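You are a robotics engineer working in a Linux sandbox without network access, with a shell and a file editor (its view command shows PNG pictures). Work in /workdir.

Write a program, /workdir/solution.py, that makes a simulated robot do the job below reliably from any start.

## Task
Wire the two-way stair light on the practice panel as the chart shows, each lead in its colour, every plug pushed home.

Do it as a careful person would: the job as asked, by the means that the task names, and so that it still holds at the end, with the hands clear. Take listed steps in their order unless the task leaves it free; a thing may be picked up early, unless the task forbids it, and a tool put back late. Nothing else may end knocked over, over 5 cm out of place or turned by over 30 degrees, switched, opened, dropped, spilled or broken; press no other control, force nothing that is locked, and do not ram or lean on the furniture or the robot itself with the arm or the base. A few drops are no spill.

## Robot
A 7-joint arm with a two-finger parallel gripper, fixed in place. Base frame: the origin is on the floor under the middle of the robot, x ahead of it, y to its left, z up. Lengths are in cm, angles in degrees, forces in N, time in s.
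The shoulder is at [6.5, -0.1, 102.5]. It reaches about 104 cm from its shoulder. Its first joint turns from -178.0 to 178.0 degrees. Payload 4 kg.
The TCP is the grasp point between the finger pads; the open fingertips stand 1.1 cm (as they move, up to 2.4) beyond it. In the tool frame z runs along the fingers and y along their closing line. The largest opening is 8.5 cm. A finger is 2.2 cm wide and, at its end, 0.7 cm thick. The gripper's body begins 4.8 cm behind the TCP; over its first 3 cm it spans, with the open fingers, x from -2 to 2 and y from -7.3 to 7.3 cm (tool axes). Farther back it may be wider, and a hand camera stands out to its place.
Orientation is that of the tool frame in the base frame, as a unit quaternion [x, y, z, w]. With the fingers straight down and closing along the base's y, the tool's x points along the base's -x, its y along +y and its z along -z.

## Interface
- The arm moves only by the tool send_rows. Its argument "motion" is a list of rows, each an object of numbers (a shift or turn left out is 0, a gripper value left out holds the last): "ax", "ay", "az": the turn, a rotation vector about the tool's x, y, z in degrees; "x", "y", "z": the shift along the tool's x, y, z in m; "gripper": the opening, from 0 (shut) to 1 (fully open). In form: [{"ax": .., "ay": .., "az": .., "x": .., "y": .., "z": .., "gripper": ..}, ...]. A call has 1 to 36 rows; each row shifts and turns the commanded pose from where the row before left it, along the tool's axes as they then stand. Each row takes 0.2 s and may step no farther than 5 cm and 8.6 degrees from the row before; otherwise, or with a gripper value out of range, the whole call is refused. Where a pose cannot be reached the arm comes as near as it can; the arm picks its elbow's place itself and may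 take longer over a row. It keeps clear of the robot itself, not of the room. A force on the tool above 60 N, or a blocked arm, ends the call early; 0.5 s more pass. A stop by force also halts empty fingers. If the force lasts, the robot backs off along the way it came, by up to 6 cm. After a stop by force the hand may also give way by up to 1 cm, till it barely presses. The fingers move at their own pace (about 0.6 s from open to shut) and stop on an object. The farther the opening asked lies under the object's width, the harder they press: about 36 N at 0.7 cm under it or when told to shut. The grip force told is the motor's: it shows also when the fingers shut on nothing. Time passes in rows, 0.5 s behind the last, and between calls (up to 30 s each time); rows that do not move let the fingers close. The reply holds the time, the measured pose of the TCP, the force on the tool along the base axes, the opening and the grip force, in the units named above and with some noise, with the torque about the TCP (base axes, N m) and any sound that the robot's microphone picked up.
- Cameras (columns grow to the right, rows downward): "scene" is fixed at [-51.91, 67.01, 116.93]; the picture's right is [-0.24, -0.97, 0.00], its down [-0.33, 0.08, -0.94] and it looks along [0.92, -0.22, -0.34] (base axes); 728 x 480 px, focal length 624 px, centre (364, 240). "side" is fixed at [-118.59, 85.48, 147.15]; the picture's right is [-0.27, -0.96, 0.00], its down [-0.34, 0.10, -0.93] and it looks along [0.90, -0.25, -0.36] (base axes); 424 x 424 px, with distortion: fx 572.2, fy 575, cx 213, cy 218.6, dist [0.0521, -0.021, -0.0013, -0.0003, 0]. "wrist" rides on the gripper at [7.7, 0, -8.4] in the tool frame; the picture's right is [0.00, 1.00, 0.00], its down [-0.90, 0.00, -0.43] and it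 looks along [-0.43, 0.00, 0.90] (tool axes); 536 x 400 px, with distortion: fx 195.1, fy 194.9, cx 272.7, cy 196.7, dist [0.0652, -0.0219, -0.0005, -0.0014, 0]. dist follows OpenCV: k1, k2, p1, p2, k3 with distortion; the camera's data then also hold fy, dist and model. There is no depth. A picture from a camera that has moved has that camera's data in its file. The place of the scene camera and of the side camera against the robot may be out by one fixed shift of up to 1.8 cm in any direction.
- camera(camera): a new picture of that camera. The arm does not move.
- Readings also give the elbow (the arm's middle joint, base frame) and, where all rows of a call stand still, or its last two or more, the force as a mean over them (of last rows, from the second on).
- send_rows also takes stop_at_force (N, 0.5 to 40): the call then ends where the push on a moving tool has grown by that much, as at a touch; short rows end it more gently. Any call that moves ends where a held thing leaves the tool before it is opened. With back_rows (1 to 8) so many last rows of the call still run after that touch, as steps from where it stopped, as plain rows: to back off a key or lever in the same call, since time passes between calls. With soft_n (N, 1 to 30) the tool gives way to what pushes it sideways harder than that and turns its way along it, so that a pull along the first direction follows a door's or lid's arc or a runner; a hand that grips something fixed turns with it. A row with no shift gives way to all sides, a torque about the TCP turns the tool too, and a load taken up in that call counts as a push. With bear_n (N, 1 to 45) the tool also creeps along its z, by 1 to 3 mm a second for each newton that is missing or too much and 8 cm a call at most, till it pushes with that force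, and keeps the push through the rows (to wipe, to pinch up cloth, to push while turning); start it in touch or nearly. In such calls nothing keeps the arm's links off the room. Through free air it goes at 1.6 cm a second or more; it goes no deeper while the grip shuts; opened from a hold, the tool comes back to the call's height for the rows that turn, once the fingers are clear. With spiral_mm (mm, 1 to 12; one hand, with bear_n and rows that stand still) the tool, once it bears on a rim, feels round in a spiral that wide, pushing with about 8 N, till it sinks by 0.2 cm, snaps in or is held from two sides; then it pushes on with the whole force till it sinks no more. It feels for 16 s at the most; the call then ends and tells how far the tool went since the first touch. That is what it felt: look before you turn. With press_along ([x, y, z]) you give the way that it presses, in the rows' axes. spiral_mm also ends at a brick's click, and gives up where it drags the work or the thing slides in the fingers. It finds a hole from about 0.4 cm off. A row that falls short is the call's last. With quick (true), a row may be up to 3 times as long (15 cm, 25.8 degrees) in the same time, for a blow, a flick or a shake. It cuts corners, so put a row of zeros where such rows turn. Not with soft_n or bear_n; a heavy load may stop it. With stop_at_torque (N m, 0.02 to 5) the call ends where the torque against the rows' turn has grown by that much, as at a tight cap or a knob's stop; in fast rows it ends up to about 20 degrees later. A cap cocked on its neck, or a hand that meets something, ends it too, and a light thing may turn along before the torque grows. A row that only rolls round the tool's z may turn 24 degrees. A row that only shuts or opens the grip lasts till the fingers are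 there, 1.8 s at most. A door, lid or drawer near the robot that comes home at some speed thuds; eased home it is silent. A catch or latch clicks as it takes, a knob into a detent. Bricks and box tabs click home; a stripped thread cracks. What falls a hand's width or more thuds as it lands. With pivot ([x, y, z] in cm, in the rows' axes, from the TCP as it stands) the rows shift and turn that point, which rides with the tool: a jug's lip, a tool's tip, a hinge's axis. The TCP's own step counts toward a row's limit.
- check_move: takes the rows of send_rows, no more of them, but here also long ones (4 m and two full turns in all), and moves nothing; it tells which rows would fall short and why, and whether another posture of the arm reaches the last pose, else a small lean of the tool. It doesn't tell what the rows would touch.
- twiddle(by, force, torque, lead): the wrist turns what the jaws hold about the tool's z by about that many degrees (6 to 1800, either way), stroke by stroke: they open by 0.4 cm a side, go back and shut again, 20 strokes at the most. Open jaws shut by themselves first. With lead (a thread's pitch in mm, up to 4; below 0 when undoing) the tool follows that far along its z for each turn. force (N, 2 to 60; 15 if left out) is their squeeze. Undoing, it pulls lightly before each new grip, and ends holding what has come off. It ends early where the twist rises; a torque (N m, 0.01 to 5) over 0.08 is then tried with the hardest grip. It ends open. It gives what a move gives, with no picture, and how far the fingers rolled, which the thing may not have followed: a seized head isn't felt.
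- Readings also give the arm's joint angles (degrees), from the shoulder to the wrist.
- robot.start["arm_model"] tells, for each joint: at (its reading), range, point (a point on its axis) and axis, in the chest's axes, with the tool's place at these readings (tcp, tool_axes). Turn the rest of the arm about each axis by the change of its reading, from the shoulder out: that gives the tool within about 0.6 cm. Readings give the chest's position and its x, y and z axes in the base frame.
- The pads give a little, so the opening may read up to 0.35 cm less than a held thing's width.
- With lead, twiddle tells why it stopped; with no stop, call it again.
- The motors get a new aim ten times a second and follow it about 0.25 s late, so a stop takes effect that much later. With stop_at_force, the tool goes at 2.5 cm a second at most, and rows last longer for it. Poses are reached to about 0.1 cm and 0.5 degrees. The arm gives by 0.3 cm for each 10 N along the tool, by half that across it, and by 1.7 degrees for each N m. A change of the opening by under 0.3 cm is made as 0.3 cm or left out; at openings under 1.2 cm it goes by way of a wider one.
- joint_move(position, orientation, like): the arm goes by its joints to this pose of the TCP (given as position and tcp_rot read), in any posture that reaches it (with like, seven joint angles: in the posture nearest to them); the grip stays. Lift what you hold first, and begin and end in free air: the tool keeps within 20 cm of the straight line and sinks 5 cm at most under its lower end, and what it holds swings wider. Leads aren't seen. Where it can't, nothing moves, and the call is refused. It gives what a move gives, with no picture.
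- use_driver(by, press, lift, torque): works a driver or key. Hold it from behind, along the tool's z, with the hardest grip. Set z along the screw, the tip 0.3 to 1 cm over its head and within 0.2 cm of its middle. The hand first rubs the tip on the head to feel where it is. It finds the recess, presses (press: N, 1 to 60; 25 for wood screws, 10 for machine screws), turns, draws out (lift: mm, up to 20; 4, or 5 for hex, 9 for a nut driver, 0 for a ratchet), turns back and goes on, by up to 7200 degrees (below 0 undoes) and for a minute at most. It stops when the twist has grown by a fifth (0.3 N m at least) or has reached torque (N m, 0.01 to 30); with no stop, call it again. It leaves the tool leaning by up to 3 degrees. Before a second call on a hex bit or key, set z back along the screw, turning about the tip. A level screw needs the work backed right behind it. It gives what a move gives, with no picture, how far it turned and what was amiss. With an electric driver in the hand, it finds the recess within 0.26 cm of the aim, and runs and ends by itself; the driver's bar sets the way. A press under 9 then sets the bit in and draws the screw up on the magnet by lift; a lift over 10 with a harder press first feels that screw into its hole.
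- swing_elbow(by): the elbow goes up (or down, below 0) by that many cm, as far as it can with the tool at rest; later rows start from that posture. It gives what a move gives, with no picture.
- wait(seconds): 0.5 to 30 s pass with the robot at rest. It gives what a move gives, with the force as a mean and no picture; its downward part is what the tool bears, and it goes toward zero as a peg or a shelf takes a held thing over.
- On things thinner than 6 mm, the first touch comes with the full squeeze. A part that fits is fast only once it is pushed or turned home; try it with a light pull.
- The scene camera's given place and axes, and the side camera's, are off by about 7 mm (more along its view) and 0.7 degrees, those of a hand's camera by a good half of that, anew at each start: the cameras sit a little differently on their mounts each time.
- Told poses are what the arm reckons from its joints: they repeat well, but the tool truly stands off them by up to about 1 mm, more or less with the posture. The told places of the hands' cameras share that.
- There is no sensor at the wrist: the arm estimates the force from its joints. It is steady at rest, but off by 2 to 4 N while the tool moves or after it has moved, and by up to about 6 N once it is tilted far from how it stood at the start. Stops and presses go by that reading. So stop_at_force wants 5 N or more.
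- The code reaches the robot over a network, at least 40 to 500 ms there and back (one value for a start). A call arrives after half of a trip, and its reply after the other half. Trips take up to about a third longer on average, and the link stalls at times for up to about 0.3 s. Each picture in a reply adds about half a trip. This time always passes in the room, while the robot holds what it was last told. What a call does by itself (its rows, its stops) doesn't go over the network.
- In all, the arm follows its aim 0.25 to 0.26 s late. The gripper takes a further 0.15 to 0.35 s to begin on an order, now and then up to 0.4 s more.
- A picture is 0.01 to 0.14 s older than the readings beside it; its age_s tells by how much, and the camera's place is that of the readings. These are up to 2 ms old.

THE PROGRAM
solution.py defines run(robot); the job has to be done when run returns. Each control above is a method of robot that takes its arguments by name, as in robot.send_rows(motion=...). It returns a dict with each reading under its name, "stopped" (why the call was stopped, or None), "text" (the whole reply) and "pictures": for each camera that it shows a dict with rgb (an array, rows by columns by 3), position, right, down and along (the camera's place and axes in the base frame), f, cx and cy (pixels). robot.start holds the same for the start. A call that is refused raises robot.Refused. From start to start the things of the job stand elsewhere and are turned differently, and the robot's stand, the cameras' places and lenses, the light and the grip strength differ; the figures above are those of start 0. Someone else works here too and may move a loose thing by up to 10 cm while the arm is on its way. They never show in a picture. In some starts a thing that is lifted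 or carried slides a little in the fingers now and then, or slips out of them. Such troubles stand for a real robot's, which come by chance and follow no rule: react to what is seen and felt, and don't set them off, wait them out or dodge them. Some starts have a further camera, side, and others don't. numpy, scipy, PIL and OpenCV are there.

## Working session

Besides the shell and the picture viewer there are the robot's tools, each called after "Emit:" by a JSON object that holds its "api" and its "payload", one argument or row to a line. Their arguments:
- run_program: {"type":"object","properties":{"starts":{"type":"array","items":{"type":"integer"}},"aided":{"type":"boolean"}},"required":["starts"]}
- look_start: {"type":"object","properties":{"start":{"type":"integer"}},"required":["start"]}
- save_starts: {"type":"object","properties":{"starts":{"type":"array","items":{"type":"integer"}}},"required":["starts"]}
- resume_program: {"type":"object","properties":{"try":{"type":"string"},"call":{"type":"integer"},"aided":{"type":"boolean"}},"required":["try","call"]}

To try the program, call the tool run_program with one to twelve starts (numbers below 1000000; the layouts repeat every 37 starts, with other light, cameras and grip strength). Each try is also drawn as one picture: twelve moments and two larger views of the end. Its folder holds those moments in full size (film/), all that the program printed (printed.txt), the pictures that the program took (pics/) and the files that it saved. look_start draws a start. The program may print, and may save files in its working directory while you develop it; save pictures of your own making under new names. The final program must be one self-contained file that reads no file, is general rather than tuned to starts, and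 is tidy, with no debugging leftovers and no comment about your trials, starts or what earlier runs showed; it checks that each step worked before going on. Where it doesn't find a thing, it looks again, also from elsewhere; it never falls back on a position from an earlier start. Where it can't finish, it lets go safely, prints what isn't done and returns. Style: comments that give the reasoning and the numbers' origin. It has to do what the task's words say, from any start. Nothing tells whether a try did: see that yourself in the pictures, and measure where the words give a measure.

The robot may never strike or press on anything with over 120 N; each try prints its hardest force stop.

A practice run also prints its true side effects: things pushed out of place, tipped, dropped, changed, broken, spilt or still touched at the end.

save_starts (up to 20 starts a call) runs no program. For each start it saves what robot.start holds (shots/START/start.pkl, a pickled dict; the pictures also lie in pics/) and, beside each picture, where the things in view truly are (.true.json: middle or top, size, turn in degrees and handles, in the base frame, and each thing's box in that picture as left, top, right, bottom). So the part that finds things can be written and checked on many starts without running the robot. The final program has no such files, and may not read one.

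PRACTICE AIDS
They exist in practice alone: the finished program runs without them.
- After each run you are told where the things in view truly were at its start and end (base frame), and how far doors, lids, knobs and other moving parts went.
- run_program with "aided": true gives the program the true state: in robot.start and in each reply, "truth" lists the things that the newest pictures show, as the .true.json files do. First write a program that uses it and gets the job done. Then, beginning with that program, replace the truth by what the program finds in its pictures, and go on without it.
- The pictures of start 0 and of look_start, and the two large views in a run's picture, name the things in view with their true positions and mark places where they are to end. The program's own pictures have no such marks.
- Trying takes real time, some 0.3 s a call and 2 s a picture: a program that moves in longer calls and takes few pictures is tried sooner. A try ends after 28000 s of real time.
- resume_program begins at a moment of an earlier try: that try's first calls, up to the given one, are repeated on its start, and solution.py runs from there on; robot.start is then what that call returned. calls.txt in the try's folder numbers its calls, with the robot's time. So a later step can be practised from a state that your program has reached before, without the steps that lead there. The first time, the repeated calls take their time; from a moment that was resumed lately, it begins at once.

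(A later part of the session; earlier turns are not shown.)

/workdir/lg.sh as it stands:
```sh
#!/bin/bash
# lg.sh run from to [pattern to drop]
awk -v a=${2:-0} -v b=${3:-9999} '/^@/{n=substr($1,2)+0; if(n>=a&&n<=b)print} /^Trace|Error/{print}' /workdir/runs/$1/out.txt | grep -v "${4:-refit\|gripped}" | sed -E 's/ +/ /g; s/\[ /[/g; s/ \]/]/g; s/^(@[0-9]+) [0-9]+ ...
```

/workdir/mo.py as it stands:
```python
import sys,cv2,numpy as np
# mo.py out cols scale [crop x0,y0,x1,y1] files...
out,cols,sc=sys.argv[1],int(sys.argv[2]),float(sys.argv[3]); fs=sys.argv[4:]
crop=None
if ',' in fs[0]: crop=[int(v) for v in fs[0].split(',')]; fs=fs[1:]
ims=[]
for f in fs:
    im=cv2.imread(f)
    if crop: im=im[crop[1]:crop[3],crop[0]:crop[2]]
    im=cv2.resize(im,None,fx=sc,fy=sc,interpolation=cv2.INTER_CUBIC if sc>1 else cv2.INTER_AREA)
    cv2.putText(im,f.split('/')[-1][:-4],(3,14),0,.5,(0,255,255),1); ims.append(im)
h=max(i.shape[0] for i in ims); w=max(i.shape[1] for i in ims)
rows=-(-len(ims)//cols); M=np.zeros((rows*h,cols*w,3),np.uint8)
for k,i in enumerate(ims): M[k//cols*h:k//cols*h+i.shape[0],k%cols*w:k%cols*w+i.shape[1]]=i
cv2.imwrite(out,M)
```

Emit:
{"api": "run_program", "payload": {
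  "starts": [6,14,20,9]
}}

```text
start 6: the program ran to its end; ended at 1795 s after 811 calls; force stops 0; side effects: none; picture: runs/011_start6/film.png
truly, at the start (base frame, cm): red patch lead middle [53.1, 25.0, 74.3]; red patch plug middle [46.3, 30.7, 74.6], turned -117.0 degrees; red patch plug middle [44.5, 27.1, 74.6], turned -117.0 degrees; red patch lead middle [44.8, 39.8, 74.3]; red patch plug middle [36.0, 38.9, 74.6], turned -71.0 degrees; red patch plug middle [37.3, 35.1, 74.6], turned -71.0 degrees; red patch lead middle [51.8, -38.8, 74.3]; red patch plug middle [42.9, -39.1, 74.6], turned -70.0 degrees; red patch plug middle [44.2, -42.9, 74.6], turned -70.0 degrees; yellow patch lead middle [37.3, 9.2, 74.3]; yellow patch plug middle [35.9, 1.0, 74.6], turned 4.0 degrees; yellow patch plug middle [39.9, 1.3, 74.6], turned 4.0 degrees; yellow patch lead middle [43.0, -18.7, 74.3]; yellow patch plug middle [41.2, -10.4, 74.6], turned -145.0 degrees; yellow patch plug middle [37.9, -12.7, 74.6], turned -145.0 degrees; black patch lead middle [61.1, 18.2, 74.3]
truly, at the end (base frame, cm): red patch lead middle [57.5, 4.9, 86.9]; red patch plug middle [56.7, 1.9, 79.2], turned -128.0 degrees; red patch plug middle [56.7, 9.3, 79.2], turned -92.0 degrees; red patch lead middle [53.8, -2.9, 86.3]; red patch plug middle [56.7, -5.5, 79.2], turned -45.0 degrees; red patch plug middle [52.5, 1.9, 79.2], turned -40.0 degrees; red patch lead middle [59.3, -16.7, 86.9]; red patch plug middle [56.7, -12.9, 79.2], turned -69.0 degrees; red patch plug middle [56.7, -20.3, 79.3], turned -34.0 degrees; yellow patch lead middle [50.6, -8.1, 86.2]; yellow patch plug middle [48.3, -5.5, 79.3], turned -41.0 degrees; yellow patch plug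 middle [48.3, -12.9, 79.2], turned -7.0 degrees; yellow patch lead middle [51.1, -10.2, 85.7]; yellow patch plug middle [52.5, -5.5, 79.2], turned -132.0 degrees; yellow patch plug middle [52.5, -12.9, 79.2], turned -150.0 degrees; black patch lead middle [51.9, -5.3, 86.7]
switch A 2 to switch B 2: the plug did not snap home
solution.py:1131: RuntimeWarning: invalid value encountered in multiply
  R = orient(np.c_[grid[good, 2] + 180 + off, 0 * cost, 0 * cost + tilt - 24])
All 14 plugs are home.

start 14: the program ran to its end; ended at 2582 s after 1356 calls; force stops 0; side effects: none; picture: runs/011_start14/film.png
truly, at the start (base frame, cm): red patch lead middle [32.1, 61.5, 74.3]; red patch plug middle [23.4, 59.7, 74.6], turned -65.0 degrees; red patch plug middle [25.1, 56.1, 74.6], turned -65.0 degrees; red patch lead middle [19.8, 54.0, 74.3]; red patch plug middle [13.1, 50.4, 74.6], turned -67.0 degrees; red patch plug middle [14.6, 46.7, 74.6], turned -67.0 degrees; red patch lead middle [80.2, 13.6, 74.3]; red patch plug middle [71.6, 11.7, 74.6], turned -64.0 degrees; red patch plug middle [73.3, 8.1, 74.6], turned -64.0 degrees; yellow patch lead middle [28.1, 37.4, 74.3]; yellow patch plug middle [31.8, 29.9, 74.6], turned 40.0 degrees; yellow patch plug middle [34.8, 32.5, 74.6], turned 40.0 degrees; yellow patch lead middle [47.4, 14.6, 74.3]; yellow patch plug middle [43.3, 21.8, 74.6], turned -137.0 degrees; yellow patch plug middle [40.4, 19.1, 74.6], turned -137.0 degrees; black patch lead middle [27.8, 48.7, 74.3]
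truly, at the end (base frame, cm): red patch lead middle [46.2, 46.7, 84.8]; red patch plug middle [40.6, 46.7, 79.2], turned -55.0 degrees; red patch plug middle [45.8, 41.4, 79.2], turned -78.0 degrees; red patch lead middle [48.8, 39.1, 86.5]; red patch plug middle [51.1, 36.2, 79.2], turned -115.0 degrees; red patch plug middle [42.9, 38.5, 79.2], turned -77.0 degrees; red patch lead middle [61.4, 27.9, 86.4]; red patch plug middle [61.5, 25.7, 79.2], turned -14.0 degrees; red patch plug middle [56.3, 31.0, 79.2], turned 150.0 degrees; yellow patch lead middle [52.2, 31.2, 86.0]; yellow patch plug middle [53.3, 28.0, 79.3], turned -45.0 degrees; yellow patch plug middle [48.1, 33.2, 79.2], turned -27.0 degrees; yellow patch lead middle [46.1, 29.2, 84.0]; yellow patch plug middle [45.1, 30.3, 79.2], turned -107.0 degrees; yellow patch plug middle [50.3, 25.0, 79.2], turned -105.0 degrees; black patch lead middle [48.9, 34.1, 85.9]
solution.py:1131: RuntimeWarning: invalid value encountered in multiply
  R = orient(np.c_[grid[good, 2] + 180 + off, 0 * cost, 0 * cost + tilt - 24])
switch A 1 to switch B 1: the plug did not snap home
switch A 1 to switch B 1: the plug did not snap home
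lamp E to supply E: no green plug is to be seen
lamp E to supply E: no green plug is to be seen
lamp E to supply E: no green plug is to be seen
Not wired: supply E

start 20: the program ran to its end; ended at 2274 s after 1133 calls; force stops 0; side effects: none; picture: runs/011_start20/film.png
truly, at the start (base frame, cm): red patch lead middle [41.9, 58.1, 74.3]; red patch plug middle [33.5, 55.5, 74.6], turned -60.0 degrees; red patch plug middle [35.5, 52.0, 74.6], turned -60.0 degrees; red patch lead middle [27.6, 59.2, 74.3]; red patch plug middle [21.0, 53.3, 74.6], turned -35.0 degrees; red patch plug middle [24.3, 51.0, 74.6], turned -35.0 degrees; red patch lead middle [90.7, 16.7, 74.3]; red patch plug middle [85.1, 9.8, 74.6], turned -26.0 degrees; red patch plug middle [88.7, 8.1, 74.6], turned -26.0 degrees; yellow patch lead middle [42.0, 36.6, 74.3]; yellow patch plug middle [45.0, 28.8, 74.6], turned 36.0 degrees; yellow patch plug middle [48.2, 31.2, 74.6], turned 36.0 degrees; yellow patch lead middle [66.4, 9.0, 74.3]; yellow patch plug middle [63.6, 16.8, 74.6], turned -146.0 degrees; yellow patch plug middle [60.3, 14.6, 74.6], turned -146.0 degrees; black patch lead middle [46.2, 53.0, 74.3]
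truly, at the end (base frame, cm): red patch lead middle [59.9, 46.8, 85.6]; red patch plug middle [54.8, 46.7, 79.2], turned -83.0 degrees; red patch plug middle [60.0, 41.4, 79.2], turned -47.0 degrees; red patch lead middle [62.9, 39.8, 84.9]; red patch plug middle [65.2, 36.2, 79.2], turned -88.0 degrees; red patch plug middle [57.0, 38.5, 79.2], turned -36.0 degrees; red patch lead middle [75.4, 30.4, 86.4]; red patch plug middle [70.4, 31.0, 79.2], turned -36.0 degrees; red patch plug middle [75.7, 25.8, 79.2], turned -43.0 degrees; yellow patch lead middle [63.3, 29.2, 86.6]; yellow patch plug middle [59.3, 30.2, 79.2], turned -26.0 degrees; yellow patch plug middle [64.5, 25.0, 79.2], turned -43.0 degrees; yellow patch lead middle [66.4, 31.9, 86.8]; yellow patch plug middle [62.3, 33.2, 79.2], turned -88.0 degrees; yellow patch plug middle [67.5, 28.0, 79.2], turned -46.0 degrees; black patch lead middle [50.0, 51.9, 78.1]
solution.py:1131: RuntimeWarning: invalid value encountered in multiply
  R = orient(np.c_[grid[good, 2] + 180 + off, 0 * cost, 0 * cost + tilt - 24])
fuse IN to supply L: the plug did not snap home
supply N to lamp N: no black plug is to be seen
supply N to lamp N: no black plug is to be seen
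supply N to lamp N: no black plug is to be seen
Not wired: lamp N, supply E, lamp E

start 9: the program ran to its end; ended at 1550 s after 659 calls; force stops 0; side effects: none; picture: runs/011_start9/film.png
truly, at the start (base frame, cm): red patch lead middle [23.3, 54.8, 74.4]; red patch plug middle [19.9, 47.0, 74.7], turned -10.0 degrees; red patch plug middle [22.9, 45.8, 74.6], turned -13.0 degrees; red patch lead middle [17.9, 56.6, 74.6]; red patch plug middle [9.8, 58.2, 74.9], turned 71.0 degrees; red patch plug middle [9.5, 55.9, 74.7], turned 101.0 degrees; red patch lead middle [79.3, 8.9, 74.3]; red patch plug middle [71.3, 5.3, 74.6], turned -54.0 degrees; red patch plug middle [73.2, 2.6, 74.6], turned -57.0 degrees; yellow patch lead middle [27.9, 24.1, 74.3]; yellow patch plug middle [31.3, 16.6, 74.6], turned 39.0 degrees; yellow patch plug middle [34.5, 19.1, 74.6], turned 39.0 degrees; yellow patch lead middle [47.2, 8.2, 74.3]; yellow patch plug middle [41.9, 14.6, 74.6], turned -126.0 degrees; yellow patch plug middle [39.5, 11.4, 74.6], turned -126.0 degrees; black patch lead middle [29.4, 42.4, 74.3]
truly, at the end (base frame, cm): red patch lead middle [44.4, 38.2, 87.4]; red patch plug middle [40.6, 39.6, 79.2], turned -116.0 degrees; red patch plug middle [45.8, 34.4, 79.2], turned -15.0 degrees; red patch lead middle [48.1, 31.4, 87.3]; red patch plug middle [42.9, 31.4, 79.3], turned -97.0 degrees; red patch plug middle [51.1, 29.1, 79.2], turned -31.0 degrees; red patch lead middle [60.0, 23.2, 87.1]; red patch plug middle [56.3, 23.9, 79.2], turned -38.0 degrees; red patch plug middle [61.5, 18.7, 79.2], turned -15.0 degrees; yellow patch lead middle [51.3, 24.5, 86.4]; yellow patch plug middle [53.3, 20.9, 79.2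], turned -25.0 degrees; yellow patch plug middle [48.1, 26.1, 79.2], turned -4.0 degrees; yellow patch lead middle [49.4, 21.5, 86.4]; yellow patch plug middle [50.4, 18.0, 79.3], turned -160.0 degrees; yellow patch plug middle [45.1, 23.2, 79.2], turned -106.0 degrees; black patch lead middle [44.7, 26.3, 83.4]
solution.py:1131: RuntimeWarning: invalid value encountered in multiply
  R = orient(np.c_[grid[good, 2] + 180 + off, 0 * cost, 0 * cost + tilt - 24])
All 14 plugs are home.
```

```bash
cd /workdir; W=165 ./lg.sh 011_start9 0 9999 'refit\|gripped\|pushed.*\] [0-9.]* *$\|lowered\|gaps' | sed 's/ | .*//' 
```

```text
@35 all [r[31.2 1.7 -3.3][-0.15 -0.99 0] q0.90
@50 found [fuse IN
@50 plan c7.0 r[-31.7 -3.9 -3.3][0.54 -0.84 0] q0.86 a64 d0.5 m0 pick[123 0 -26] -> fuse IN [-6.3 2.3 4.8] [120 0 64] n7
@62 pushed [-1.06 1.34 18.7] 1.52 heard: snap
@77 found [supply L] [-7.4 -1.3 0] [r[-14.3 -2.9 0.9][0.11 -0.95 -0.29] q0.92]
@77 plan c2.6 r[-14.3 -2.9 0.9][0.11 -0.95 -0.29] q0.92 a64 d0.8 m0 pick[97 0 -9] -> supply L [-15.7 2.6 4.8] [60 0 64] n5
@87 pushed [0.28 -0.42 13] 1.59 heard: snap
@102 found [switch B C
@102 plan c15.1 r[31.1 1.7 -3.3][-0.17 -0.99 0] q0.88 a135 d0.5 m1 pick[-100 0 -45] -> None [29.6 -10.4 -1.1] [-105 0 -45] n4
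@124 found [switch B C
@124 plan c17.4 r[37 -10.1 -3.3][0.01 -1 0] q0.90 a72 d0.5 m0 pick[90 0 -18] -> lamp L [15.9 2.4 4.5] [120 0 72] n7
@133 spiral [0.02 0.01 -0.95] stopped in row 10: it sank and bears again, or is held from two sides
@137 pushed [-0.49 2.19 24] 1.50 heard: snap
@154 found [switch B C] [14.8 -1.3 0] [r[10.1 -10.1 -2.2][0.25 -0.74 -0.63] q0.96]
@166 found [switch B C] [10.08 -10.09 -2.18] [r[10 -10 -2.1][0.26 -0.75 -0.61] q0.98]
@166 plan c3.0 r[10 -10 -2.1][0.26 -0.75 -0.61] q0.98 a64 d1.1 m0 pick[102 -10 12] -> switch B C [7.7 2.7 4.8] [100 0 64] n5
@177 pushed [-0.99 0.85 23.3] 1.44 heard: snap
@195 found [switch A C
@195 plan c17.0 r[-47.9 -6.3 -3.3][-0.74 -0.67 -0] q0.92 a48 d0.5 m0 pick[42 0 -42] -> fuse OUT [-8.9 -1.3 5.4] [40 0 48] n7
@205 spiral [0.1 0.08 -1.4] None
@206 pushed [-0.57 -1.13 11.2] 1.58 heard: snap
@222 found [switch A C] [-7.4 -5.5 0] [r[2.4 -9.2 -1.9][-0.01 -0.73 -0.69] q0.94]
@235 found [switch A C] [2.4 -9.22 -1.92] [r[2.4 -9.2 -2][-0.01 -0.71 -0.7] q0.98]
@235 plan c2.6 r[2.4 -9.2 -2][-0.01 -0.71 -0.7] q0.98 a64 d1.1 m0 pick[98 9 19] -> switch A C [0.5 2.8 4.8] [110 0 64] n5
@249 pushed [0.21 0.21 12.8] 1.58 heard: snap
@266 found [switch A 1
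@266 plan c11.1 y[-4.6 -14.7 -3.3][0.99 -0.11 0] q0.83 a64 d0.5 m0 pick[174 0 -26] -> switch A 1 [1.4 -1.6 4.8] [130 0 64] n7
@276 pushed [0.14 1.41 11.4] 1.63 heard: snap
@291 found [switch B 1] [0 -5.5 0] [y[-5.5 -9.1 -2][0.23 -0.68 -0.69] q0.95
@291 plan c4.5 y[-5.5 -9.1 -2][0.23 -0.68 -0.69] q0.95 a64 d0.5 m0 pick[108 0 18] -> switch B 1 [8.1 -2 4.8] [110 0 64] n5
@304 spiral [0.01 0.13 -1.01] stopped in row 10: it sank and bears again, or is held from two sides
@307 pushed [0.5 1.34 19.4] 1.59 heard: snap
@324 found [switch A 2
@324 plan c21.1 y[4.3 -16.5 -3.3][-0.99 -0.15 0] q0.86 a48 d0.5 m0 pick[8 0 -42] -> switch A 2 [-1.7 -5.2 5.4] [30 0 48] n7
@334 pushed [0.64 -0.07 10.3] 1.65 heard: snap
@349 found [switch B 2] [0 -9.7 0] [y[3.5 -4.4 2.1][-0.02 -0.69 -0.72] q0.78]
@349 plan c1.9 y[3.5 -4.4 2.1][-0.02 -0.69 -0.72] q0.78 a64 d1.1 m0 pick[127 31 31] -> switch B 2 [7.9 -5.6 4.8] [110 0 64] n5
@362 spiral [0 0.04 -1.27] stopped in row 10: it sank and bears again, or is held from two sides
@363 pushed [-0.57 1.56 7.6] 1.63 heard: snap
@387 found [supply N
@387 plan c5.2 b[-28.8 -13.8 -3.3][-0.3 -0.95 0] q0.78 a64 d0.5 m0 pick[72 0 -26] -> supply N [-16.2 -1.6 4.8] [50 0 64] n5
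@397 pushed [1.41 0.99 14.5] 1.56 heard: snap
@423 found [lamp N] [-28.79 -13.83 -3.34] [b[-23.8 -11.1 -3.3][-0.39 -0.92 0] q0.85
@441 found [lamp N] [-14.8 -9 1.2] [b[-23.8 -11.2 -3.3][-0.39 -0.92 0] q0.91
@457 found [lamp N] [-23.8 2 1.2] [b[-23.9 -11.2 -3.3][-0.38 -0.93 0] q0.94
@479 found [lamp N] [-23.85 -11.17 -3.34] [b[-23.8 -11.1 -3.3][-0.38 -0.92 0] q0.82]
@492 found [lamp N] [-5.8 2 1.2] [b[-23.7 -11.2 -3.3][-0.41 -0.91 -0] q0.98]
@513 found [lamp N] [-34 -2 -4] [b[-23.9 -11.1 -3.3][-0.36 -0.93 0] q0.97
@526 found [lamp N] [0 -12 -4] [b[-23.7 -11.2 -3.3][-0.39 -0.92 0] q0.97]
@543 found [lamp N] [32 -2 -4] []
@563 found [lamp N] [-28.79 -13.83 -3.34] [b[-23.8 -11.2 -3.3][-0.39 -0.92 0] q0.86
@563 plan c5.5 b[-23.8 -11.2 -3.3][-0.39 -0.92 0] q0.86 a64 d0.5 m0 pick[67 0 -26] -> lamp N [14.8 -2.1 4.8] [90 0 64] n5
@575 spiral [0.04 0.01 -1.14] None
@579 pushed [-1.48 1.2 23.7] 1.68 heard: snap
@599 found [lamp E
@599 plan c12.0 g[17.8 -11.1 -3.3][-0.89 -0.46 0] q0.88 a64 d0.5 m0 pick[27 0 -26] -> lamp E [15.2 -6.3 4.8] [100 0 64] n5
@608 spiral [0 0 -1.01] stopped in row 10: it sank and bears again, or is held from two sides
@611 pushed [-0.42 0.85 20.5] 1.50 heard: snap
@627 found [supply E] [17.79 -11.14 -3.33] [g[22.5 -17.8 -3.3][-0.08 -1 0] q0.89]
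@627 plan c10.6 g[22.5 -17.8 -3.3][-0.08 -1 0] q0.89 a64 d0.5 m0 pick[85 0 -26] -> supply E [-16.4 -5.6 4.8] [40 0 64] n5
@637 pushed [1.27 -0.57 13.6] 1.48 heard: snap
@656 inspected 14
```

View /workdir/runs/011_start9/film.png

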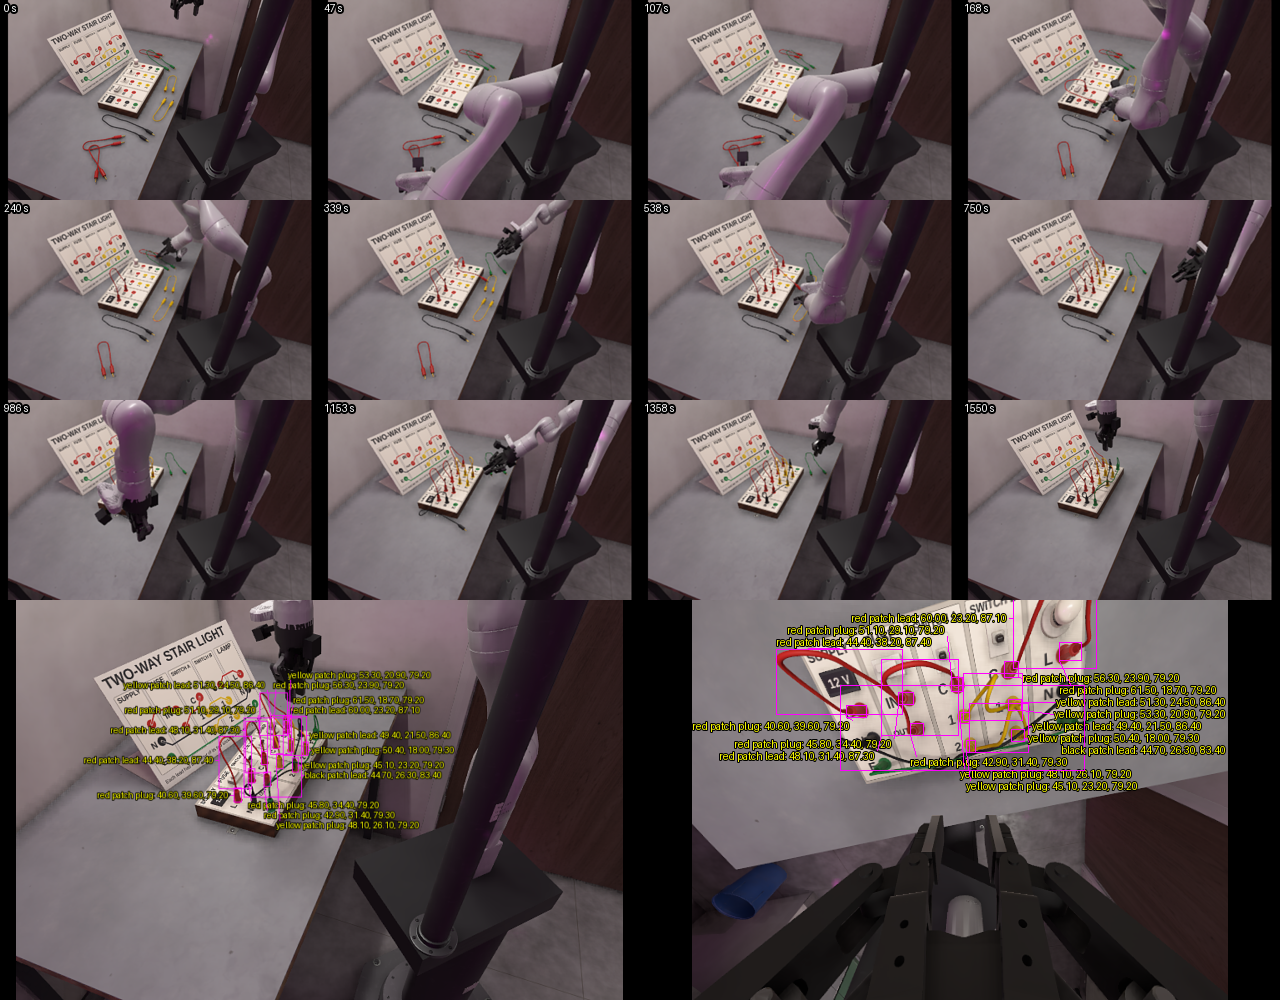

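```bash
cd /workdir; for s in 14 20; do echo == $s; W=190 ./lg.sh 011_start$s 0 9999 'refit\|gripped\|pushed.*\] [0-9.]* *$\|lowered\|gaps\|spiral' | grep -v "found \[\(fuse\|switch\|lamp L\|supply L\)" | head -58 | tail -42; done
```

```text
== 14
@304 plan c5.0 r[-5.1 -0.6 1.2][0.79 -0.47 -0.4] q0.92 a64 d0.5 m0 pick[154 11 -2] -> switch A C [0.7 2.2 4.8] [110 0 64] n5
@319 pushed [-1.55 0.57 34.3] 1.66 heard: snap
@338 plan c21.6 y[-9.1 -13.9 -3.3][1 -0.08 0] q0.81 a72 d0.5 m0 pick[176 0 -18] -> switch A 1 [1.1 -1.8 4.5] [120 0 72] n7
@358 trouble the plug did not snap home
@372 plan c2.7 y[-1.3 0 1.6][-0.34 -0.77 -0.54] q0.81 a48 d1.1 m0 pick[88 30 -4] -> switch B 1 [7.4 -1.4 5.4] [90 0 48] n7
@397 plan c6.0 y[10.1 -4.8 0.7][-0.41 -0.9 -0.13] q0.81 a72 d0.5 m0 pick[66 0 -10] -> switch A 1 [-1.1 -1.8 4.5] [60 0 72] n5
@417 trouble the plug did not snap home
@430 plan c2.4 y[0 0 1.6][0 0 -1] q1.00 a48 d1.1 m0 pick[114 0 48] -> switch A 1 [0.5 -1.3 5.4] [110 0 48] n3
@443 pushed [0 1.98 23.2] 1.58 heard: snap
@460 plan c15.5 y[4.6 -15.4 -3.3][-1 0.04 0] q0.81 a64 d0.5 m0 pick[-2 0 -26] -> switch B 2 [5.5 -5.3 4.8] [30 0 64] n7
@470 pushed [1.06 0.64 9.7] 1.62 heard: snap
@486 plan c5.1 y[10.2 -5.8 1.1][0.3 -0.88 -0.36] q0.80 a64 d0.5 m0 pick[118 22 -3] -> switch A 2 [1.1 -6.1 4.8] [120 0 64] n5
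@502 pushed [-0.07 3.89 24.2] 1.98 heard: snap
@520 found [supply N | lamp N] [-27.66 -16.18 -3.36] [b[-23.7 -16.6 -3.3][-0.13 -0.99 0] q0.77 | b[-27.7 -16.1 -3.3][-0.13 -0.99 0] q0.78]
@520 plan c4.0 b[-27.7 -16.1 -3.3][-0.13 -0.99 0] q0.78 a64 d0.5 m0 pick[82 0 -26] -> supply N [-15.5 -2 4.8] [70 0 64] n5
@533 pushed [0.99 0.99 21.2] 1.40 heard: snap
@559 found [lamp N] [-27.67 -16.07 -3.34] [b[-23.3 -11.5 -3.3][-0.32 -0.95 0] q0.74 | b[-20 0.4 -3.3][0.19 0.98 0] q0.57]
@573 found [lamp N] [-14.8 -9 1.2] [b[-23.3 -11.5 -3.3][-0.32 -0.95 0] q0.81 | b[-21 8.2 -2.3][0.58 -0.68 0.45] q0.64 | b[-19.9 4 -3.3][0.06 1 0] q0.62 | b[-20.1 -0.1 -3.3][0.22 0.98 0] q0.5
@585 found [lamp N] [-23.8 2 1.2] [b[-23.4 -11.5 -3.3][-0.3 -0.95 0] q0.91 | b[-19.9 8.8 -3.3][0.03 1 0] q0.59 | b[-20.1 0.1 -3.3][0.23 0.97 0] q0.63]
@605 found [lamp N] [-23.37 -11.48 -3.34] [b[-23.3 -11.4 -3.3][-0.31 -0.95 0] q0.75 | b[-19.9 2.7 -2.9][0.05 0.95 0.31] q0.75 | b[-20.4 7.2 -2.6][0.36 -0.89 0.27] q0.63]
@619 found [lamp N] [-5.8 2 1.2] [b[-23.2 -11.6 -3.3][-0.34 -0.94 0] q0.96]
@631 found [lamp N] [-34 -2 -4] [b[-23.5 -11.3 -3.3][-0.28 -0.96 0] q0.97 | b[-20.2 0.2 -3.3][0.28 0.96 0] q0.70]
@651 found [lamp N] [0 -12 -4] [b[-23.2 -11.5 -3.3][-0.35 -0.94 -0] q0.99]
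@664 found [lamp N] [32 -2 -4] []
@693 found [lamp N] [-27.67 -16.07 -3.34] [b[-23.3 -11.4 -3.3][-0.31 -0.95 0] q0.82 | b[-20 1.4 -2.8][0.08 0.94 0.33] q0.78 | b[-21.4 7.2 -1.3][0.47 -0.69 0.56] q0.56]
@693 plan c5.6 b[-23.3 -11.4 -3.3][-0.31 -0.95 0] q0.82 a64 d0.5 m0 pick[72 0 -26] -> lamp N [14.8 -2.1 4.8] [90 0 64] n6
@704 pushed [-0.21 1.34 20.1] 1.57 heard: snap
@724 found [lamp E | supply E] [23.61 -12.08 -3.32] [g[27.2 -10.3 -3.3][0.46 -0.89 0] q0.87 | g[23.7 -12.2 -3.3][0.46 -0.89 0] q0.84]
@724 plan c8.2 g[27.2 -10.3 -3.3][0.46 -0.89 0] q0.87 a64 d0.5 m0 pick[117 0 -26] -> lamp E [15.2 -6.3 4.8] [100 0 64] n5
@735 pushed [-0.42 1.13 21] 1.50 heard: snap
@752 found [supply E] [27.18 -10.35 -3.33] [g[23.5 -12.1 -3.3][0.54 -0.84 0] q0.82]
@767 found [supply E] [14.8 -13.2 1.2] [g[23.6 -12.1 -3.3][0.54 -0.84 0] q0.85]
@786 found [supply E] [5.8 -2.2 1.2] [g[23.6 -12.1 -3.3][0.57 -0.82 -0] q0.90]
@802 found [supply E] [23.8 -2.2 1.2] [g[23.8 -12.4 -3.3][0.55 -0.83 -0] q0.70]
@818 found [supply E] [-34 -2 -4] []
@830 found [supply E] [0 -12 -4] [g[23.5 -12.1 -3.3][0.57 -0.82 -0] q0.95]
@843 found [supply E] [32 -2 -4] [g[23.6 -12.1 -3.3][0.53 -0.85 0] q0.91]
@855 found [supply E] [27.18 -10.35 -3.33] [g[23.6 -12.1 -3.3][0.54 -0.84 0] q0.86]
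@873 found [supply E] [14.8 -13.2 1.2] [g[23.6 -12.1 -3.3][0.55 -0.84 0] q0.90]
@886 found [supply E] [5.8 -2.2 1.2] [g[23.6 -12.1 -3.3][0.57 -0.82 -0] q0.86]
@900 found [supply E] [23.8 -2.2 1.2] [g[23.7 -12.2 -3.3][0.56 -0.83 -0] q0.74]
@916 found [supply E] [-34 -2 -4] []
== 20
@222 pushed [-0.14 2.26 27.7] 1.56 heard: snap
@237 plan c4.8 r[8.5 -9.4 -1.7][-0.35 -0.74 -0.58] q0.97 a64 d1.1 m0 pick[79 19 12] -> lamp L [14.8 2.7 4.8] [90 0 64] n5
@252 pushed [0.78 1.91 34.1] 1.54 heard: snap
@270 plan c6.3 r[-39.4 -14.3 -3.3][0.17 -0.99 0] q0.92 a72 d0.5 m0 pick[100 0 -18] -> fuse OUT [-7 -2.1 4.5] [100 0 72] n7
@286 pushed [0.85 1.27 28.1] 1.57 heard: snap
@302 plan c4.3 r[-9.9 -4 0.9][0.37 -0.91 -0.18] q0.91 a64 d0.5 m0 pick[110 -12 -15] -> switch A C [0 2.1 4.8] [90 0 64] n5
@316 pushed [0.28 2.4 25.3] 1.66 heard: snap
@338 plan c16.1 y[11.7 -14.6 -3.3][-0.98 0.21 0] q0.91 a72 d0.5 m0 pick[-12 0 -18] -> switch B 1 [7.4 -2.1 4.5] [90 0 72] n7
@350 pushed [-0.99 1.56 10.8] 1.58 heard: snap
@367 plan c3.8 y[3.9 -2.4 1][0.11 -0.94 -0.33] q0.85 a64 d0.5 m0 pick[93 -11 -7] -> switch A 1 [0 -2.1 4.8] [90 0 64] n5
@380 pushed [-0.78 0.64 18.3] 1.66 heard: snap
@411 plan c28.9 y[-9 -15.3 -3.3][0.99 -0.15 0] q0.88 a64 d0.5 m0 pick[171 0 -26] -> switch A 2 [0.7 -6.2 4.8] [110 0 64] n7
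@423 pushed [-1.2 0.92 20.9] 1.58 heard: snap
@439 plan c1.5 y[1.2 -9.4 -2][-0.33 -0.69 -0.64] q0.95 a64 d1.1 m0 pick[89 27 20] -> switch B 2 [7.4 -5.7 4.8] [90 0 64] n5
@453 pushed [-0.49 5.16 28.2] 1.62 heard: snap
@470 found [supply N | lamp N] [-6.68 28.77 -3.22] []
@483 found [supply N | lamp N] [-34 -2 -4] [b[-27.2 -10.6 -3.3][0.03 -1 0] q0.94 | b[-23.2 -10.5 -3.3][-0.03 -1 0] q0.97]
@500 found [supply N | lamp N] [-23.23 -10.51 -3.33] [b[-23.2 -10.5 -3.3][-0.03 -1 0] q0.89 | b[-27.2 -10.6 -3.3][0.02 -1 0] q0.88]
@500 plan c4.6 b[-23.2 -10.5 -3.3][-0.03 -1 0] q0.89 a72 d0.5 m0 pick[88 0 -18] -> supply N [-14.8 -2.1 4.5] [90 0 72] n5
@512 pushed [0.35 -0.07 11.1] 1.58 heard: snap
@528 found [lamp N] [-23.16 -10.46 -3.34] [b[-27.9 -10.3 -3.3][-0.21 -0.98 0] q0.93]
@541 found [lamp N] [-14.8 -9 1.2] [b[-27.9 -10.5 -3.3][-0.22 -0.98 0] q0.87]
@556 found [lamp N] [-23.8 2 1.2] [b[-28 -10.4 -3.3][-0.2 -0.98 0] q0.95]
@569 found [lamp N] [-5.8 2 1.2] [b[-27.8 -10.4 -3.3][-0.24 -0.97 0] q0.95]
@583 found [lamp N] [-34 -2 -4] [b[-27.9 -10.4 -3.3][-0.21 -0.98 0] q0.89]
@595 found [lamp N] [0 -12 -4] [b[-27.6 -10.1 -3.3][-0.23 -0.97 -0] q0.75]
@609 found [lamp N] [32 -2 -4] []
@622 found [lamp N] [-23.16 -10.46 -3.34] [b[-27.9 -10.4 -3.3][-0.21 -0.98 0] q0.92]
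@640 found [lamp N] [-14.8 -9 1.2] [b[-27.9 -10.4 -3.3][-0.21 -0.98 0] q0.86]
@655 found [lamp N] [-23.8 2 1.2] [b[-27.9 -10.4 -3.3][-0.2 -0.98 0] q0.93]
@667 found [lamp N] [-5.8 2 1.2] [b[-27.8 -10.3 -3.3][-0.22 -0.98 0] q0.90]
@683 found [lamp N] [-34 -2 -4] [b[-28 -10.4 -3.3][-0.2 -0.98 0] q0.89]
@699 found [lamp N] [0 -12 -4] [b[-26.7 -10.7 -2.8][0.12 -0.98 0.15] q0.75]
@711 found [lamp N] [32 -2 -4] []
@711 trouble no black plug is to be seen
@724 found [lamp N] [-23.16 -10.46 -3.34] [b[-27.9 -10.4 -3.3][-0.21 -0.98 0] q0.91]
@741 found [lamp N] [-14.8 -9 1.2] [b[-27.9 -10.4 -3.3][-0.22 -0.98 0] q0.90]
@753 found [lamp N] [-23.8 2 1.2] [b[-27.9 -10.4 -3.3][-0.21 -0.98 0] q0.92]
@765 found [lamp N] [-5.8 2 1.2] [b[-27.8 -10.4 -3.3][-0.24 -0.97 -0] q0.87]
@780 found [lamp N] [-34 -2 -4] [b[-28 -10.4 -3.3][-0.2 -0.98 0] q0.92]
@799 found [lamp N] [0 -12 -4] [b[-27.1 -10.6 -3][0.01 -0.99 0.12] q0.74]
@813 found [lamp N] [32 -2 -4] []
```

```bash
cd /workdir; ls runs/011_start14/film runs/011_start20/film | tr '\n' ' '; python mo.py v/a.png 2 1.5 130,80,560,380 runs/011_start14/film/11_*.png runs/011_start20/film/11_*.png
```

```text
runs/011_start14/film: 00_0s.png 01_52s.png 02_120s.png 03_238s.png 04_382s.png 05_596s.png 06_874s.png 07_1087s.png 08_1346s.png 09_1754s.png 10_2165s.png 11_2582s.png  runs/011_start20/film: 00_0s.png 01_63s.png 02_121s.png 03_221s.png 04_350s.png 05_547s.png 06_762s.png 07_1046s.png 08_1294s.png 09_1592s.png 10_1861s.png 11_2274s.png 
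```

View /workdir/v/a.png

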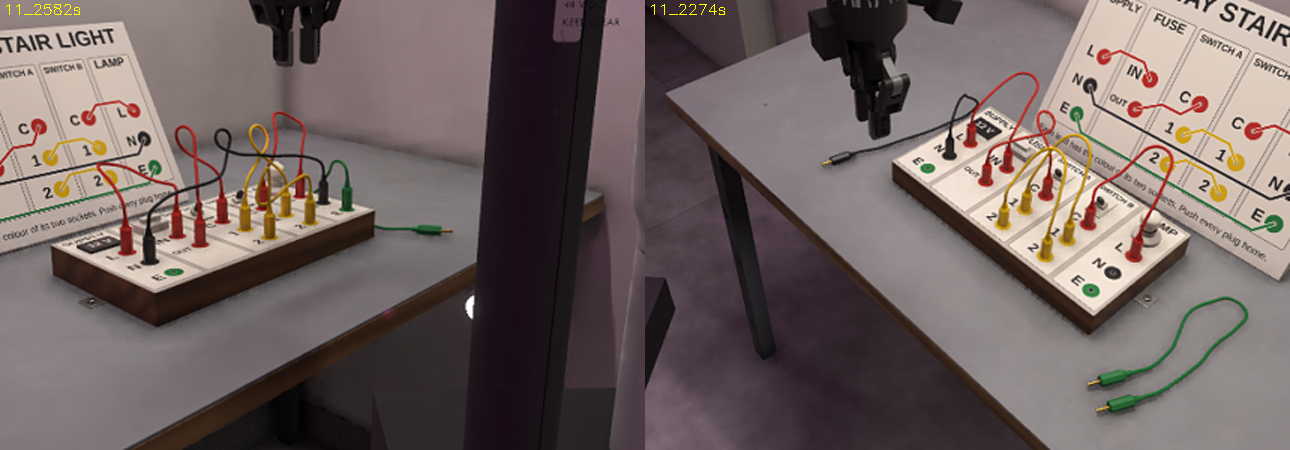

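```bash
cd /workdir; W=150 ./lg.sh 011_start14 338 445 'gaps' ; echo; grep -n "did not snap" runs/011_start{20,6}/out.txt; W=150 ./lg.sh 011_start20 50 130 'gaps\|found'
```

```text
@338 found [switch A 1 | switch B 1] [-8.98 -9.88 -3.32] [y[4.7 -11.4 -3.3][-1 0.03 0] q0.83 | y[-8.8 -10.1 -3.3][1 -0.09 0] q0.83 | y[4.6 -15.4 -3.3]
@338 plan c21.6 y[-9.1 -13.9 -3.3][1 -0.08 0] q0.81 a72 d0.5 m0 pick[176 0 -18] -> switch A 1 [1.1 -1.8 4.5] [120 0 72] n7
@341 refit [0.01 -0.01 0] 0.11
@344 gripped 1.28 [0.06 0 0.05]
@346 lowered -1.28 [2.69 1.84 4.1]
@347 spiral [-0.29 0.28 -0.06] stopped in row 10: it sank and bears again, or is held from two sides
@348 pushed [-0.42 2.4 14.7] 0.08 
@349 pushed [0.99 -0.71 19.9] 0.08 
@350 pushed [0 -1.98 17.1] 0.67 
@351 pushed [1.7 -0.29 29.6] 0.93 
@352 pushed [0.15 4.38 38.2] 0.94 
@353 pushed [0.78 1.63 45] 0.96 
@354 pushed [0.71 0.71 50.1] 0.97 
@355 pushed [0.21 -1.06 50.3] 0.98 
@358 trouble the plug did not snap home
@372 found [switch A 1 | switch B 1] [1 -1.95 0] [y[-1.3 0 1.6][-0.34 -0.77 -0.54] q0.81 | y[2.5 -2.1 0.7][-0.36 -0.93 0] q0.76 | y[4.6 -15.3 -3.3][-1
@372 plan c2.7 y[-1.3 0 1.6][-0.34 -0.77 -0.54] q0.81 a48 d1.1 m0 pick[88 30 -4] -> switch B 1 [7.4 -1.4 5.4] [90 0 48] n7
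@375 refit [-0.01 0.01 0.01] 0.78
@378 gripped 1.32 [0.01 0.07 0.04]
@380 lowered 0.68 [6.15 1.62 3.7]
@381 spiral [0.06 -0.01 -1.59] stopped in row 10: it sank and bears again, or is held from two sides
@397 found [switch A 1] [7.4 -5.5 0] [y[10.1 -4.8 0.7][-0.41 -0.9 -0.13] q0.81 | y[4.6 -11.4 -3.3][-1 0.03 -0] q0.86 | y[4.5 -15.4 -3.3][-1 0.04 -0] q
@397 plan c6.0 y[10.1 -4.8 0.7][-0.41 -0.9 -0.13] q0.81 a72 d0.5 m0 pick[66 0 -10] -> switch A 1 [-1.1 -1.8 4.5] [60 0 72] n5
@400 refit [-0.01 0 0] 0.26
@403 gripped 1.36 [0 -0.02 0.01]
@405 lowered 0.10 [1.35 1.34 2.2]
@406 spiral [0.19 0.16 -0.8] stopped in row 10: it sank and bears again, or is held from two sides
@407 pushed [-1.42 -3.39 14.1] 0.81 
@408 pushed [0.63 -1.91 20.6] 0.80 
@409 pushed [0.78 -0.78 24.7] 0.81 
@410 pushed [-0.64 -1.91 33.1] 0.82 
@411 pushed [-1.34 1.2 36.1] 0.89 
@412 pushed [-1.27 3.54 27.4] 1.95 
@413 pushed [-0.29 -3.96 45.5] 1.92 
@414 pushed [-0.5 -3.32 45.7] 1.91 
@417 trouble the plug did not snap home
@430 found [switch A 1] [-1.04 -2.03 0] [y[4.7 -11.4 -3.3][-1 0.02 0] q0.82 | y[4.6 -15.4 -3.3][-1 0.03 0] q0.83 | y[0.1 0 1.1][0 0 -1] q0.65]
@430 plan c2.4 y[0 0 1.6][0 0 -1] q1.00 a48 d1.1 m0 pick[114 0 48] -> switch A 1 [0.5 -1.3 5.4] [110 0 48] n3
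@436 gripped 1.32 [-0.01 -0.04 0.05]
@438 lowered 0.53 [2.12 2.26 3]
@439 spiral [0.07 -0.02 -0.95] stopped in row 10: it sank and bears again, or is held from two sides
@440 pushed [-1.27 0.57 14.5] 0.95 
@441 pushed [-0.21 0.35 20.6] 0.95 
@442 pushed [-0.92 0.78 25.4] 0.97 
@443 pushed [0 1.98 23.2] 1.58 heard: snap

runs/011_start20/out.txt:183:@143 251s trouble the plug did not snap home
runs/011_start6/out.txt:497:@409 678s trouble the plug did not snap home
@57 plan c15.5 r[-32.2 -5.6 -3.3][-0.26 -0.97 0] q0.89 a72 d0.5 m0 pick[75 0 -18] -> supply L [-16.2 2.6 4.5] [50 0 72] n7
@66 refit [0.02 0.03 -0] 0.03
@69 gripped 1.29 [0.01 -0.04 -0.04]
@71 lowered 0.47 [1.41 -2.12 5.1]
@72 spiral [0.07 0.02 -1.01] stopped in row 10: it sank and bears again, or is held from two sides
@73 pushed [0.49 -3.18 9.8] 1.01 
@74 pushed [0.42 -3.54 17.7] 1.07 
@75 pushed [1.13 -1.27 22.3] 1.11 
@76 pushed [0.35 -0.35 30.5] 1.12 
@77 pushed [0.35 -2.76 36] 1.13 
@78 pushed [1.27 1.56 35.1] 1.65 heard: snap
@93 plan c1.5 r[-14.8 4.2 1.2][0 0 -1] q1.00 a64 d1.1 m0 pick[66 0 64] -> fuse IN [-7.4 2.7 4.8] [90 0 64] n7
@100 gripped 1.35 [0.03 0.04 0.04]
@102 lowered 0.04 [-0.42 0.42 -0.1]
@103 spiral [0.09 -0.13 -0.59] stopped in row 10: it sank and bears again, or is held from two sides
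@104 pushed [-0.14 -1.98 9.4] 0.60 heard: pop
@105 pushed [-0.14 -2.12 17.4] 0.69 heard: pop
@106 pushed [-0.57 -2.69 24.1] 0.70 heard: pop
@107 pushed [0.57 2.12 25.3] 0.99 heard: pop
@108 pushed [-0.5 -0.92 34.4] 1.09 heard: pop
@109 pushed [-0.49 2.62 33.8] 1.69 heard: popheard: snap
@125 plan c2.7 r[-11.4 -9.3 -1.9][0.06 -0.74 -0.67] q0.96 a56 d1.1 m0 pick[94 0 8] -> supply L [-14.8 2.7 5.1] [90 0 56] n5
@128 refit [0 -0.02 -0.01] 0.29
```

```bash
cd /workdir; W=150 ./lg.sh 011_start6 36 9999 'refit\|gripped\|pushed.*\] [0-9.]* *$\|lowered\|gaps\|spiral' | grep -v "found \[\(lamp N\)" | sed 's/\(found .*\] \[[a-z]\[[^|]*\)|.*/\1/' | head -70
```

```text
@42 all [r[-44.4 -16.4 -3.3][0.31 -0.95 0] q0.88 | r[-40.7 -15.2 -3.3][0.32 -0.95 0] q0.94 | r[-36.2 -6.1 -3.3][-0.46 -0.89 0] q0.90 | r[-32.6 -8 -3.3
@57 found [fuse IN | supply L] [-32.63 -7.96 -3.33] [r[-36.2 -6.1 -3.3][-0.45 -0.89 0] q0.85 
@57 plan c7.2 r[-36.2 -6.1 -3.3][-0.45 -0.89 0] q0.85 a64 d0.5 m0 pick[63 0 -26] -> fuse IN [-8.8 2.6 4.8] [50 0 64] n7
@69 pushed [0.8 3.4 13.4] 1.52 heard: snap
@86 found [supply L] [-7.4 -1.3 0] [r[-0.3 -3.5 0.9][-0.13 -0.94 -0.32] q0.89]
@86 plan c2.4 r[-0.3 -3.5 0.9][-0.13 -0.94 -0.32] q0.89 a64 d1.1 m0 pick[82 0 -7] -> supply L [-15.6 2.9 4.8] [60 0 64] n5
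@100 pushed [1 0.4 15.3] 1.70 heard: snap
@116 found [switch B C | lamp L] [37.33 -8.28 -3.34] [r[37.3 -8.2 -3.3][0.35 -0.94 0] q0.87 
@116 plan c12.1 r[33.6 -9.6 -3.3][0.34 -0.94 0] q0.87 a48 d0.5 m0 pick[110 0 -42] -> switch B C [8.1 2.3 5.4] [110 0 48] n7
@129 pushed [-1.9 1.5 20.4] 1.57 heard: snap
@156 found [lamp L] [7.4 -1.3 0] [r[9.9 0.6 0.8][-0.06 -0.98 -0.19] q0.87]
@156 plan c2.6 r[9.9 0.6 0.8][-0.06 -0.98 -0.19] q0.87 a64 d0.5 m0 pick[87 0 -15] -> lamp L [15.2 2.1 4.8] [100 0 64] n5
@166 pushed [-0.2 -0.5 11] 1.58 heard: snap
@184 found [switch A C | fuse OUT] [-44.38 -16.52 -3.33] [r[-44.4 -16.5 -3.3][0.33 -0.95 0] q0.89 
@184 plan c6.4 r[-40.6 -15.2 -3.3][0.33 -0.95 0] q0.86 a64 d0.5 m0 pick[109 0 -26] -> fuse OUT [-5.8 -1.4 4.8] [140 0 64] n7
@201 pushed [0.5 1.6 12.9] 1.52 heard: snap
@220 found [switch A C] [-7.4 -5.5 0] [r[-16.5 -9.2 -2][-0.01 -0.71 -0.7] q0.91]
@239 found [switch A C] [-16.52 -9.2 -1.98] [r[-16.5 -9.2 -2][0 -0.71 -0.7] q0.90]
@239 plan c3.1 r[-16.5 -9.2 -2][0 -0.71 -0.7] q0.90 a64 d1.1 m0 pick[82 -9 19] -> switch A C [0.8 2.9 4.8] [120 0 64] n6
@249 pushed [0.3 3.4 11.5] 1.58 heard: snap
@268 found [switch A 1 | switch B 1] [7.19 -14.55 -3.34] [y[4.8 -11.3 -3.3][-0.83 -0.56 0] q0.87 
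@268 plan c6.6 y[7.1 -14.6 -3.3][-0.83 -0.56 0] q0.84 a64 d0.5 m0 pick[34 0 -26] -> switch B 1 [5.5 -1.1 4.8] [30 0 64] n7
@284 pushed [0.1 -0.6 20.5] 1.54 heard: snap
@308 found [switch A 1] [7.4 -5.5 0] [y[10.5 -0.9 1][0.32 -0.89 -0.33] q0.79 
@308 plan c4.7 y[10.5 -0.9 1][0.32 -0.89 -0.33] q0.79 a120 d0.5 m0 pick[110 0 49] -> None [10.9 -12.6 -0.9] [120 0 60] n4
@337 found [switch A 1] [9.87 -10.82 -2.24] [y[10.3 -9.2 -2][0.11 -0.7 -0.71] q0.94 
@337 plan c3.9 y[10.3 -9.2 -2][0.11 -0.7 -0.71] q0.94 a64 d1.1 m0 pick[99 0 19] -> switch A 1 [0.8 -1.3 4.8] [120 0 64] n5
@348 pushed [-0.3 2.6 19.7] 1.61 heard: snap
@367 found [switch A 2 | switch B 2] [4.84 -11.31 -3.33] [y[-6.8 -12.7 -3.3][1 0.07 0] q0.85 
@386 found [switch A 2 | switch B 2] [-6.78 -12.67 -3.33] [y[-6.4 -16.6 -3.3][1 0.07 0] q0.84 
@386 plan c20.2 y[-6.4 -16.6 -3.3][1 0.07 0] q0.84 a64 d0.5 m0 pick[-176 0 -26] -> switch A 2 [1.6 -5.6 4.8] [140 0 64] n7
@409 trouble the plug did not snap home
@426 found [switch A 2 | switch B 2] [1.49 -5.55 0] [y[3.3 -6.7 0.7][0.5 -0.86 -0] q0.83 
@426 plan c2.9 y[0 -4.2 1.6][0 0 -1] q1.00 a64 d1.1 m0 pick[30 0 64] -> switch A 2 [-1.3 -5 4.8] [30 0 64] n3
@436 pushed [2.2 0.2 14.3] 1.60 heard: snap
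@462 found [switch B 2] [0 -9.7 0] [y[2.4 -7.6 0.5][0.41 -0.87 -0.29] q0.90]
@462 plan c3.4 y[2.4 -7.6 0.5][0.41 -0.87 -0.29] q0.90 a72 d0.5 m0 pick[115 0 -1] -> switch B 2 [8.5 -6 4.5] [120 0 72] n5
@473 pushed [0.8 0.9 12.3] 1.75 heard: snap
@488 found [supply N | lamp N] [-27.39 -4.05 -3.35] [b[-23.5 -4.6 -3.3][-0.11 -0.99 0] q0.82 
@488 plan c7.8 b[-27.5 -4.1 -3.3][-0.12 -0.99 0] q0.78 a56 d0.5 m0 pick[83 0 -34] -> supply N [-15.9 -1.8 5.1] [60 0 56] n5
@501 pushed [0.2 2.5 23.8] 1.62 heard: snap
@663 plan c9.5 b[-14.8 0 1.2][0 0 -1] q1.00 a64 d1.1 m0 pick[42 0 64] -> supply N [-15.8 -1.2 4.8] [50 0 64] n7
@673 pushed [-2.1 1.3 16.3] 1.04 heard: pop
@674 pushed [-1.8 -0.4 22.6] 1.04 heard: pop
@675 pushed [-0.9 -0.2 26.7] 1.04 heard: pop
@676 pushed [-0.4 2 34.5] 1.08 heard: pop
@677 pushed [0.7 0.4 26.6] 1.69 heard: popheard: snap
@711 plan c5.9 b[-22.9 -5.6 -2.9][-0.37 -0.86 -0.37] q0.87 a64 d0.8 m0 pick[67 0 -5] -> lamp N [15.4 -1.7 4.8] [110 0 64] n6
@726 pushed [-1.9 0.9 16.4] 1.78 heard: snap
@738 travel stopped None
@747 found [lamp E | supply E] [29.93 0.7 -3.33] [g[26 0.5 -3.3][0.06 -1 0] q0.86 
@747 plan c14.4 g[26 0.5 -3.3][0.06 -1 0] q0.86 a64 d0.5 m0 pick[94 0 -26] -> lamp E [15.5 -6.2 4.8] [110 0 64] n5
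@758 pushed [0.5 1.2 13] 1.42 heard: snap
@773 found [supply E] [25.96 0.46 -3.33] [g[31.1 0.2 -3.3][0.68 -0.73 -0] q0.87]
@773 plan c25.1 g[31.1 0.2 -3.3][0.68 -0.73 -0] q0.87 a56 d0.5 m0 pick[133 0 -34] -> supply E [-13 -5.3 5.1] [150 0 56] n5
@786 pushed [-0.2 0.3 23.9] 1.66 heard: snap
@808 inspected 14
```

```bash
cd /workdir; ls runs/010_start20/pics | grep scene.png | tr '\n' ' '; echo;  ls runs/010_start14/pics | grep scene.png | tr '\n' ' '; python - <<'E'
import glob,os
def sc(s): return sorted(glob.glob(f'/workdir/runs/010_start{s}/pics/*_scene.png'))[1:]
a=sc(20); b=sc(14); c=sc(6)
fs=a[12:18]+a[18:24]+b[6:12]+b[12:18]
os.system('python mo.py v/a.png 6 1.15 220,110,450,340 '+' '.join(fs))
E
```

```text
000_scene.png 082_scene.png 085_scene.png 087_scene.png 089_scene.png 091_scene.png 093_scene.png 153_scene.png 155_scene.png 157_scene.png 159_scene.png 161_scene.png 163_scene.png 236_scene.png 238_scene.png 240_scene.png 242_scene.png 244_scene.png 246_scene.png 360_scene.png 362_scene.png 364_scene.png 366_scene.png 368_scene.png 370_scene.png 426_scene.png 428_scene.png 430_scene.png 432_scene.png 434_scene.png 436_scene.png 471_scene.png 473_scene.png 475_scene.png 477_scene.png 479_scene.png 481_scene.png 538_scene.png 540_scene.png 542_scene.png 544_scene.png 546_scene.png 548_scene.png 576_scene.png 578_scene.png 580_scene.png 582_scene.png 584_scene.png 586_scene.png 618_scene.png 620_scene.png 622_scene.png 624_scene.png 626_scene.png 628_scene.png 656_scene.png 658_scene.png 660_scene.png 662_scene.png 664_scene.png 666_scene.png 
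000_scene.png 070_scene.png 072_scene.png 074_scene.png 076_scene.png 078_scene.png 080_scene.png 153_scene.png 155_scene.png 157_scene.png 159_scene.png 161_scene.png 163_scene.png 259_scene.png 261_scene.png 263_scene.png 265_scene.png 267_scene.png 269_scene.png 
```

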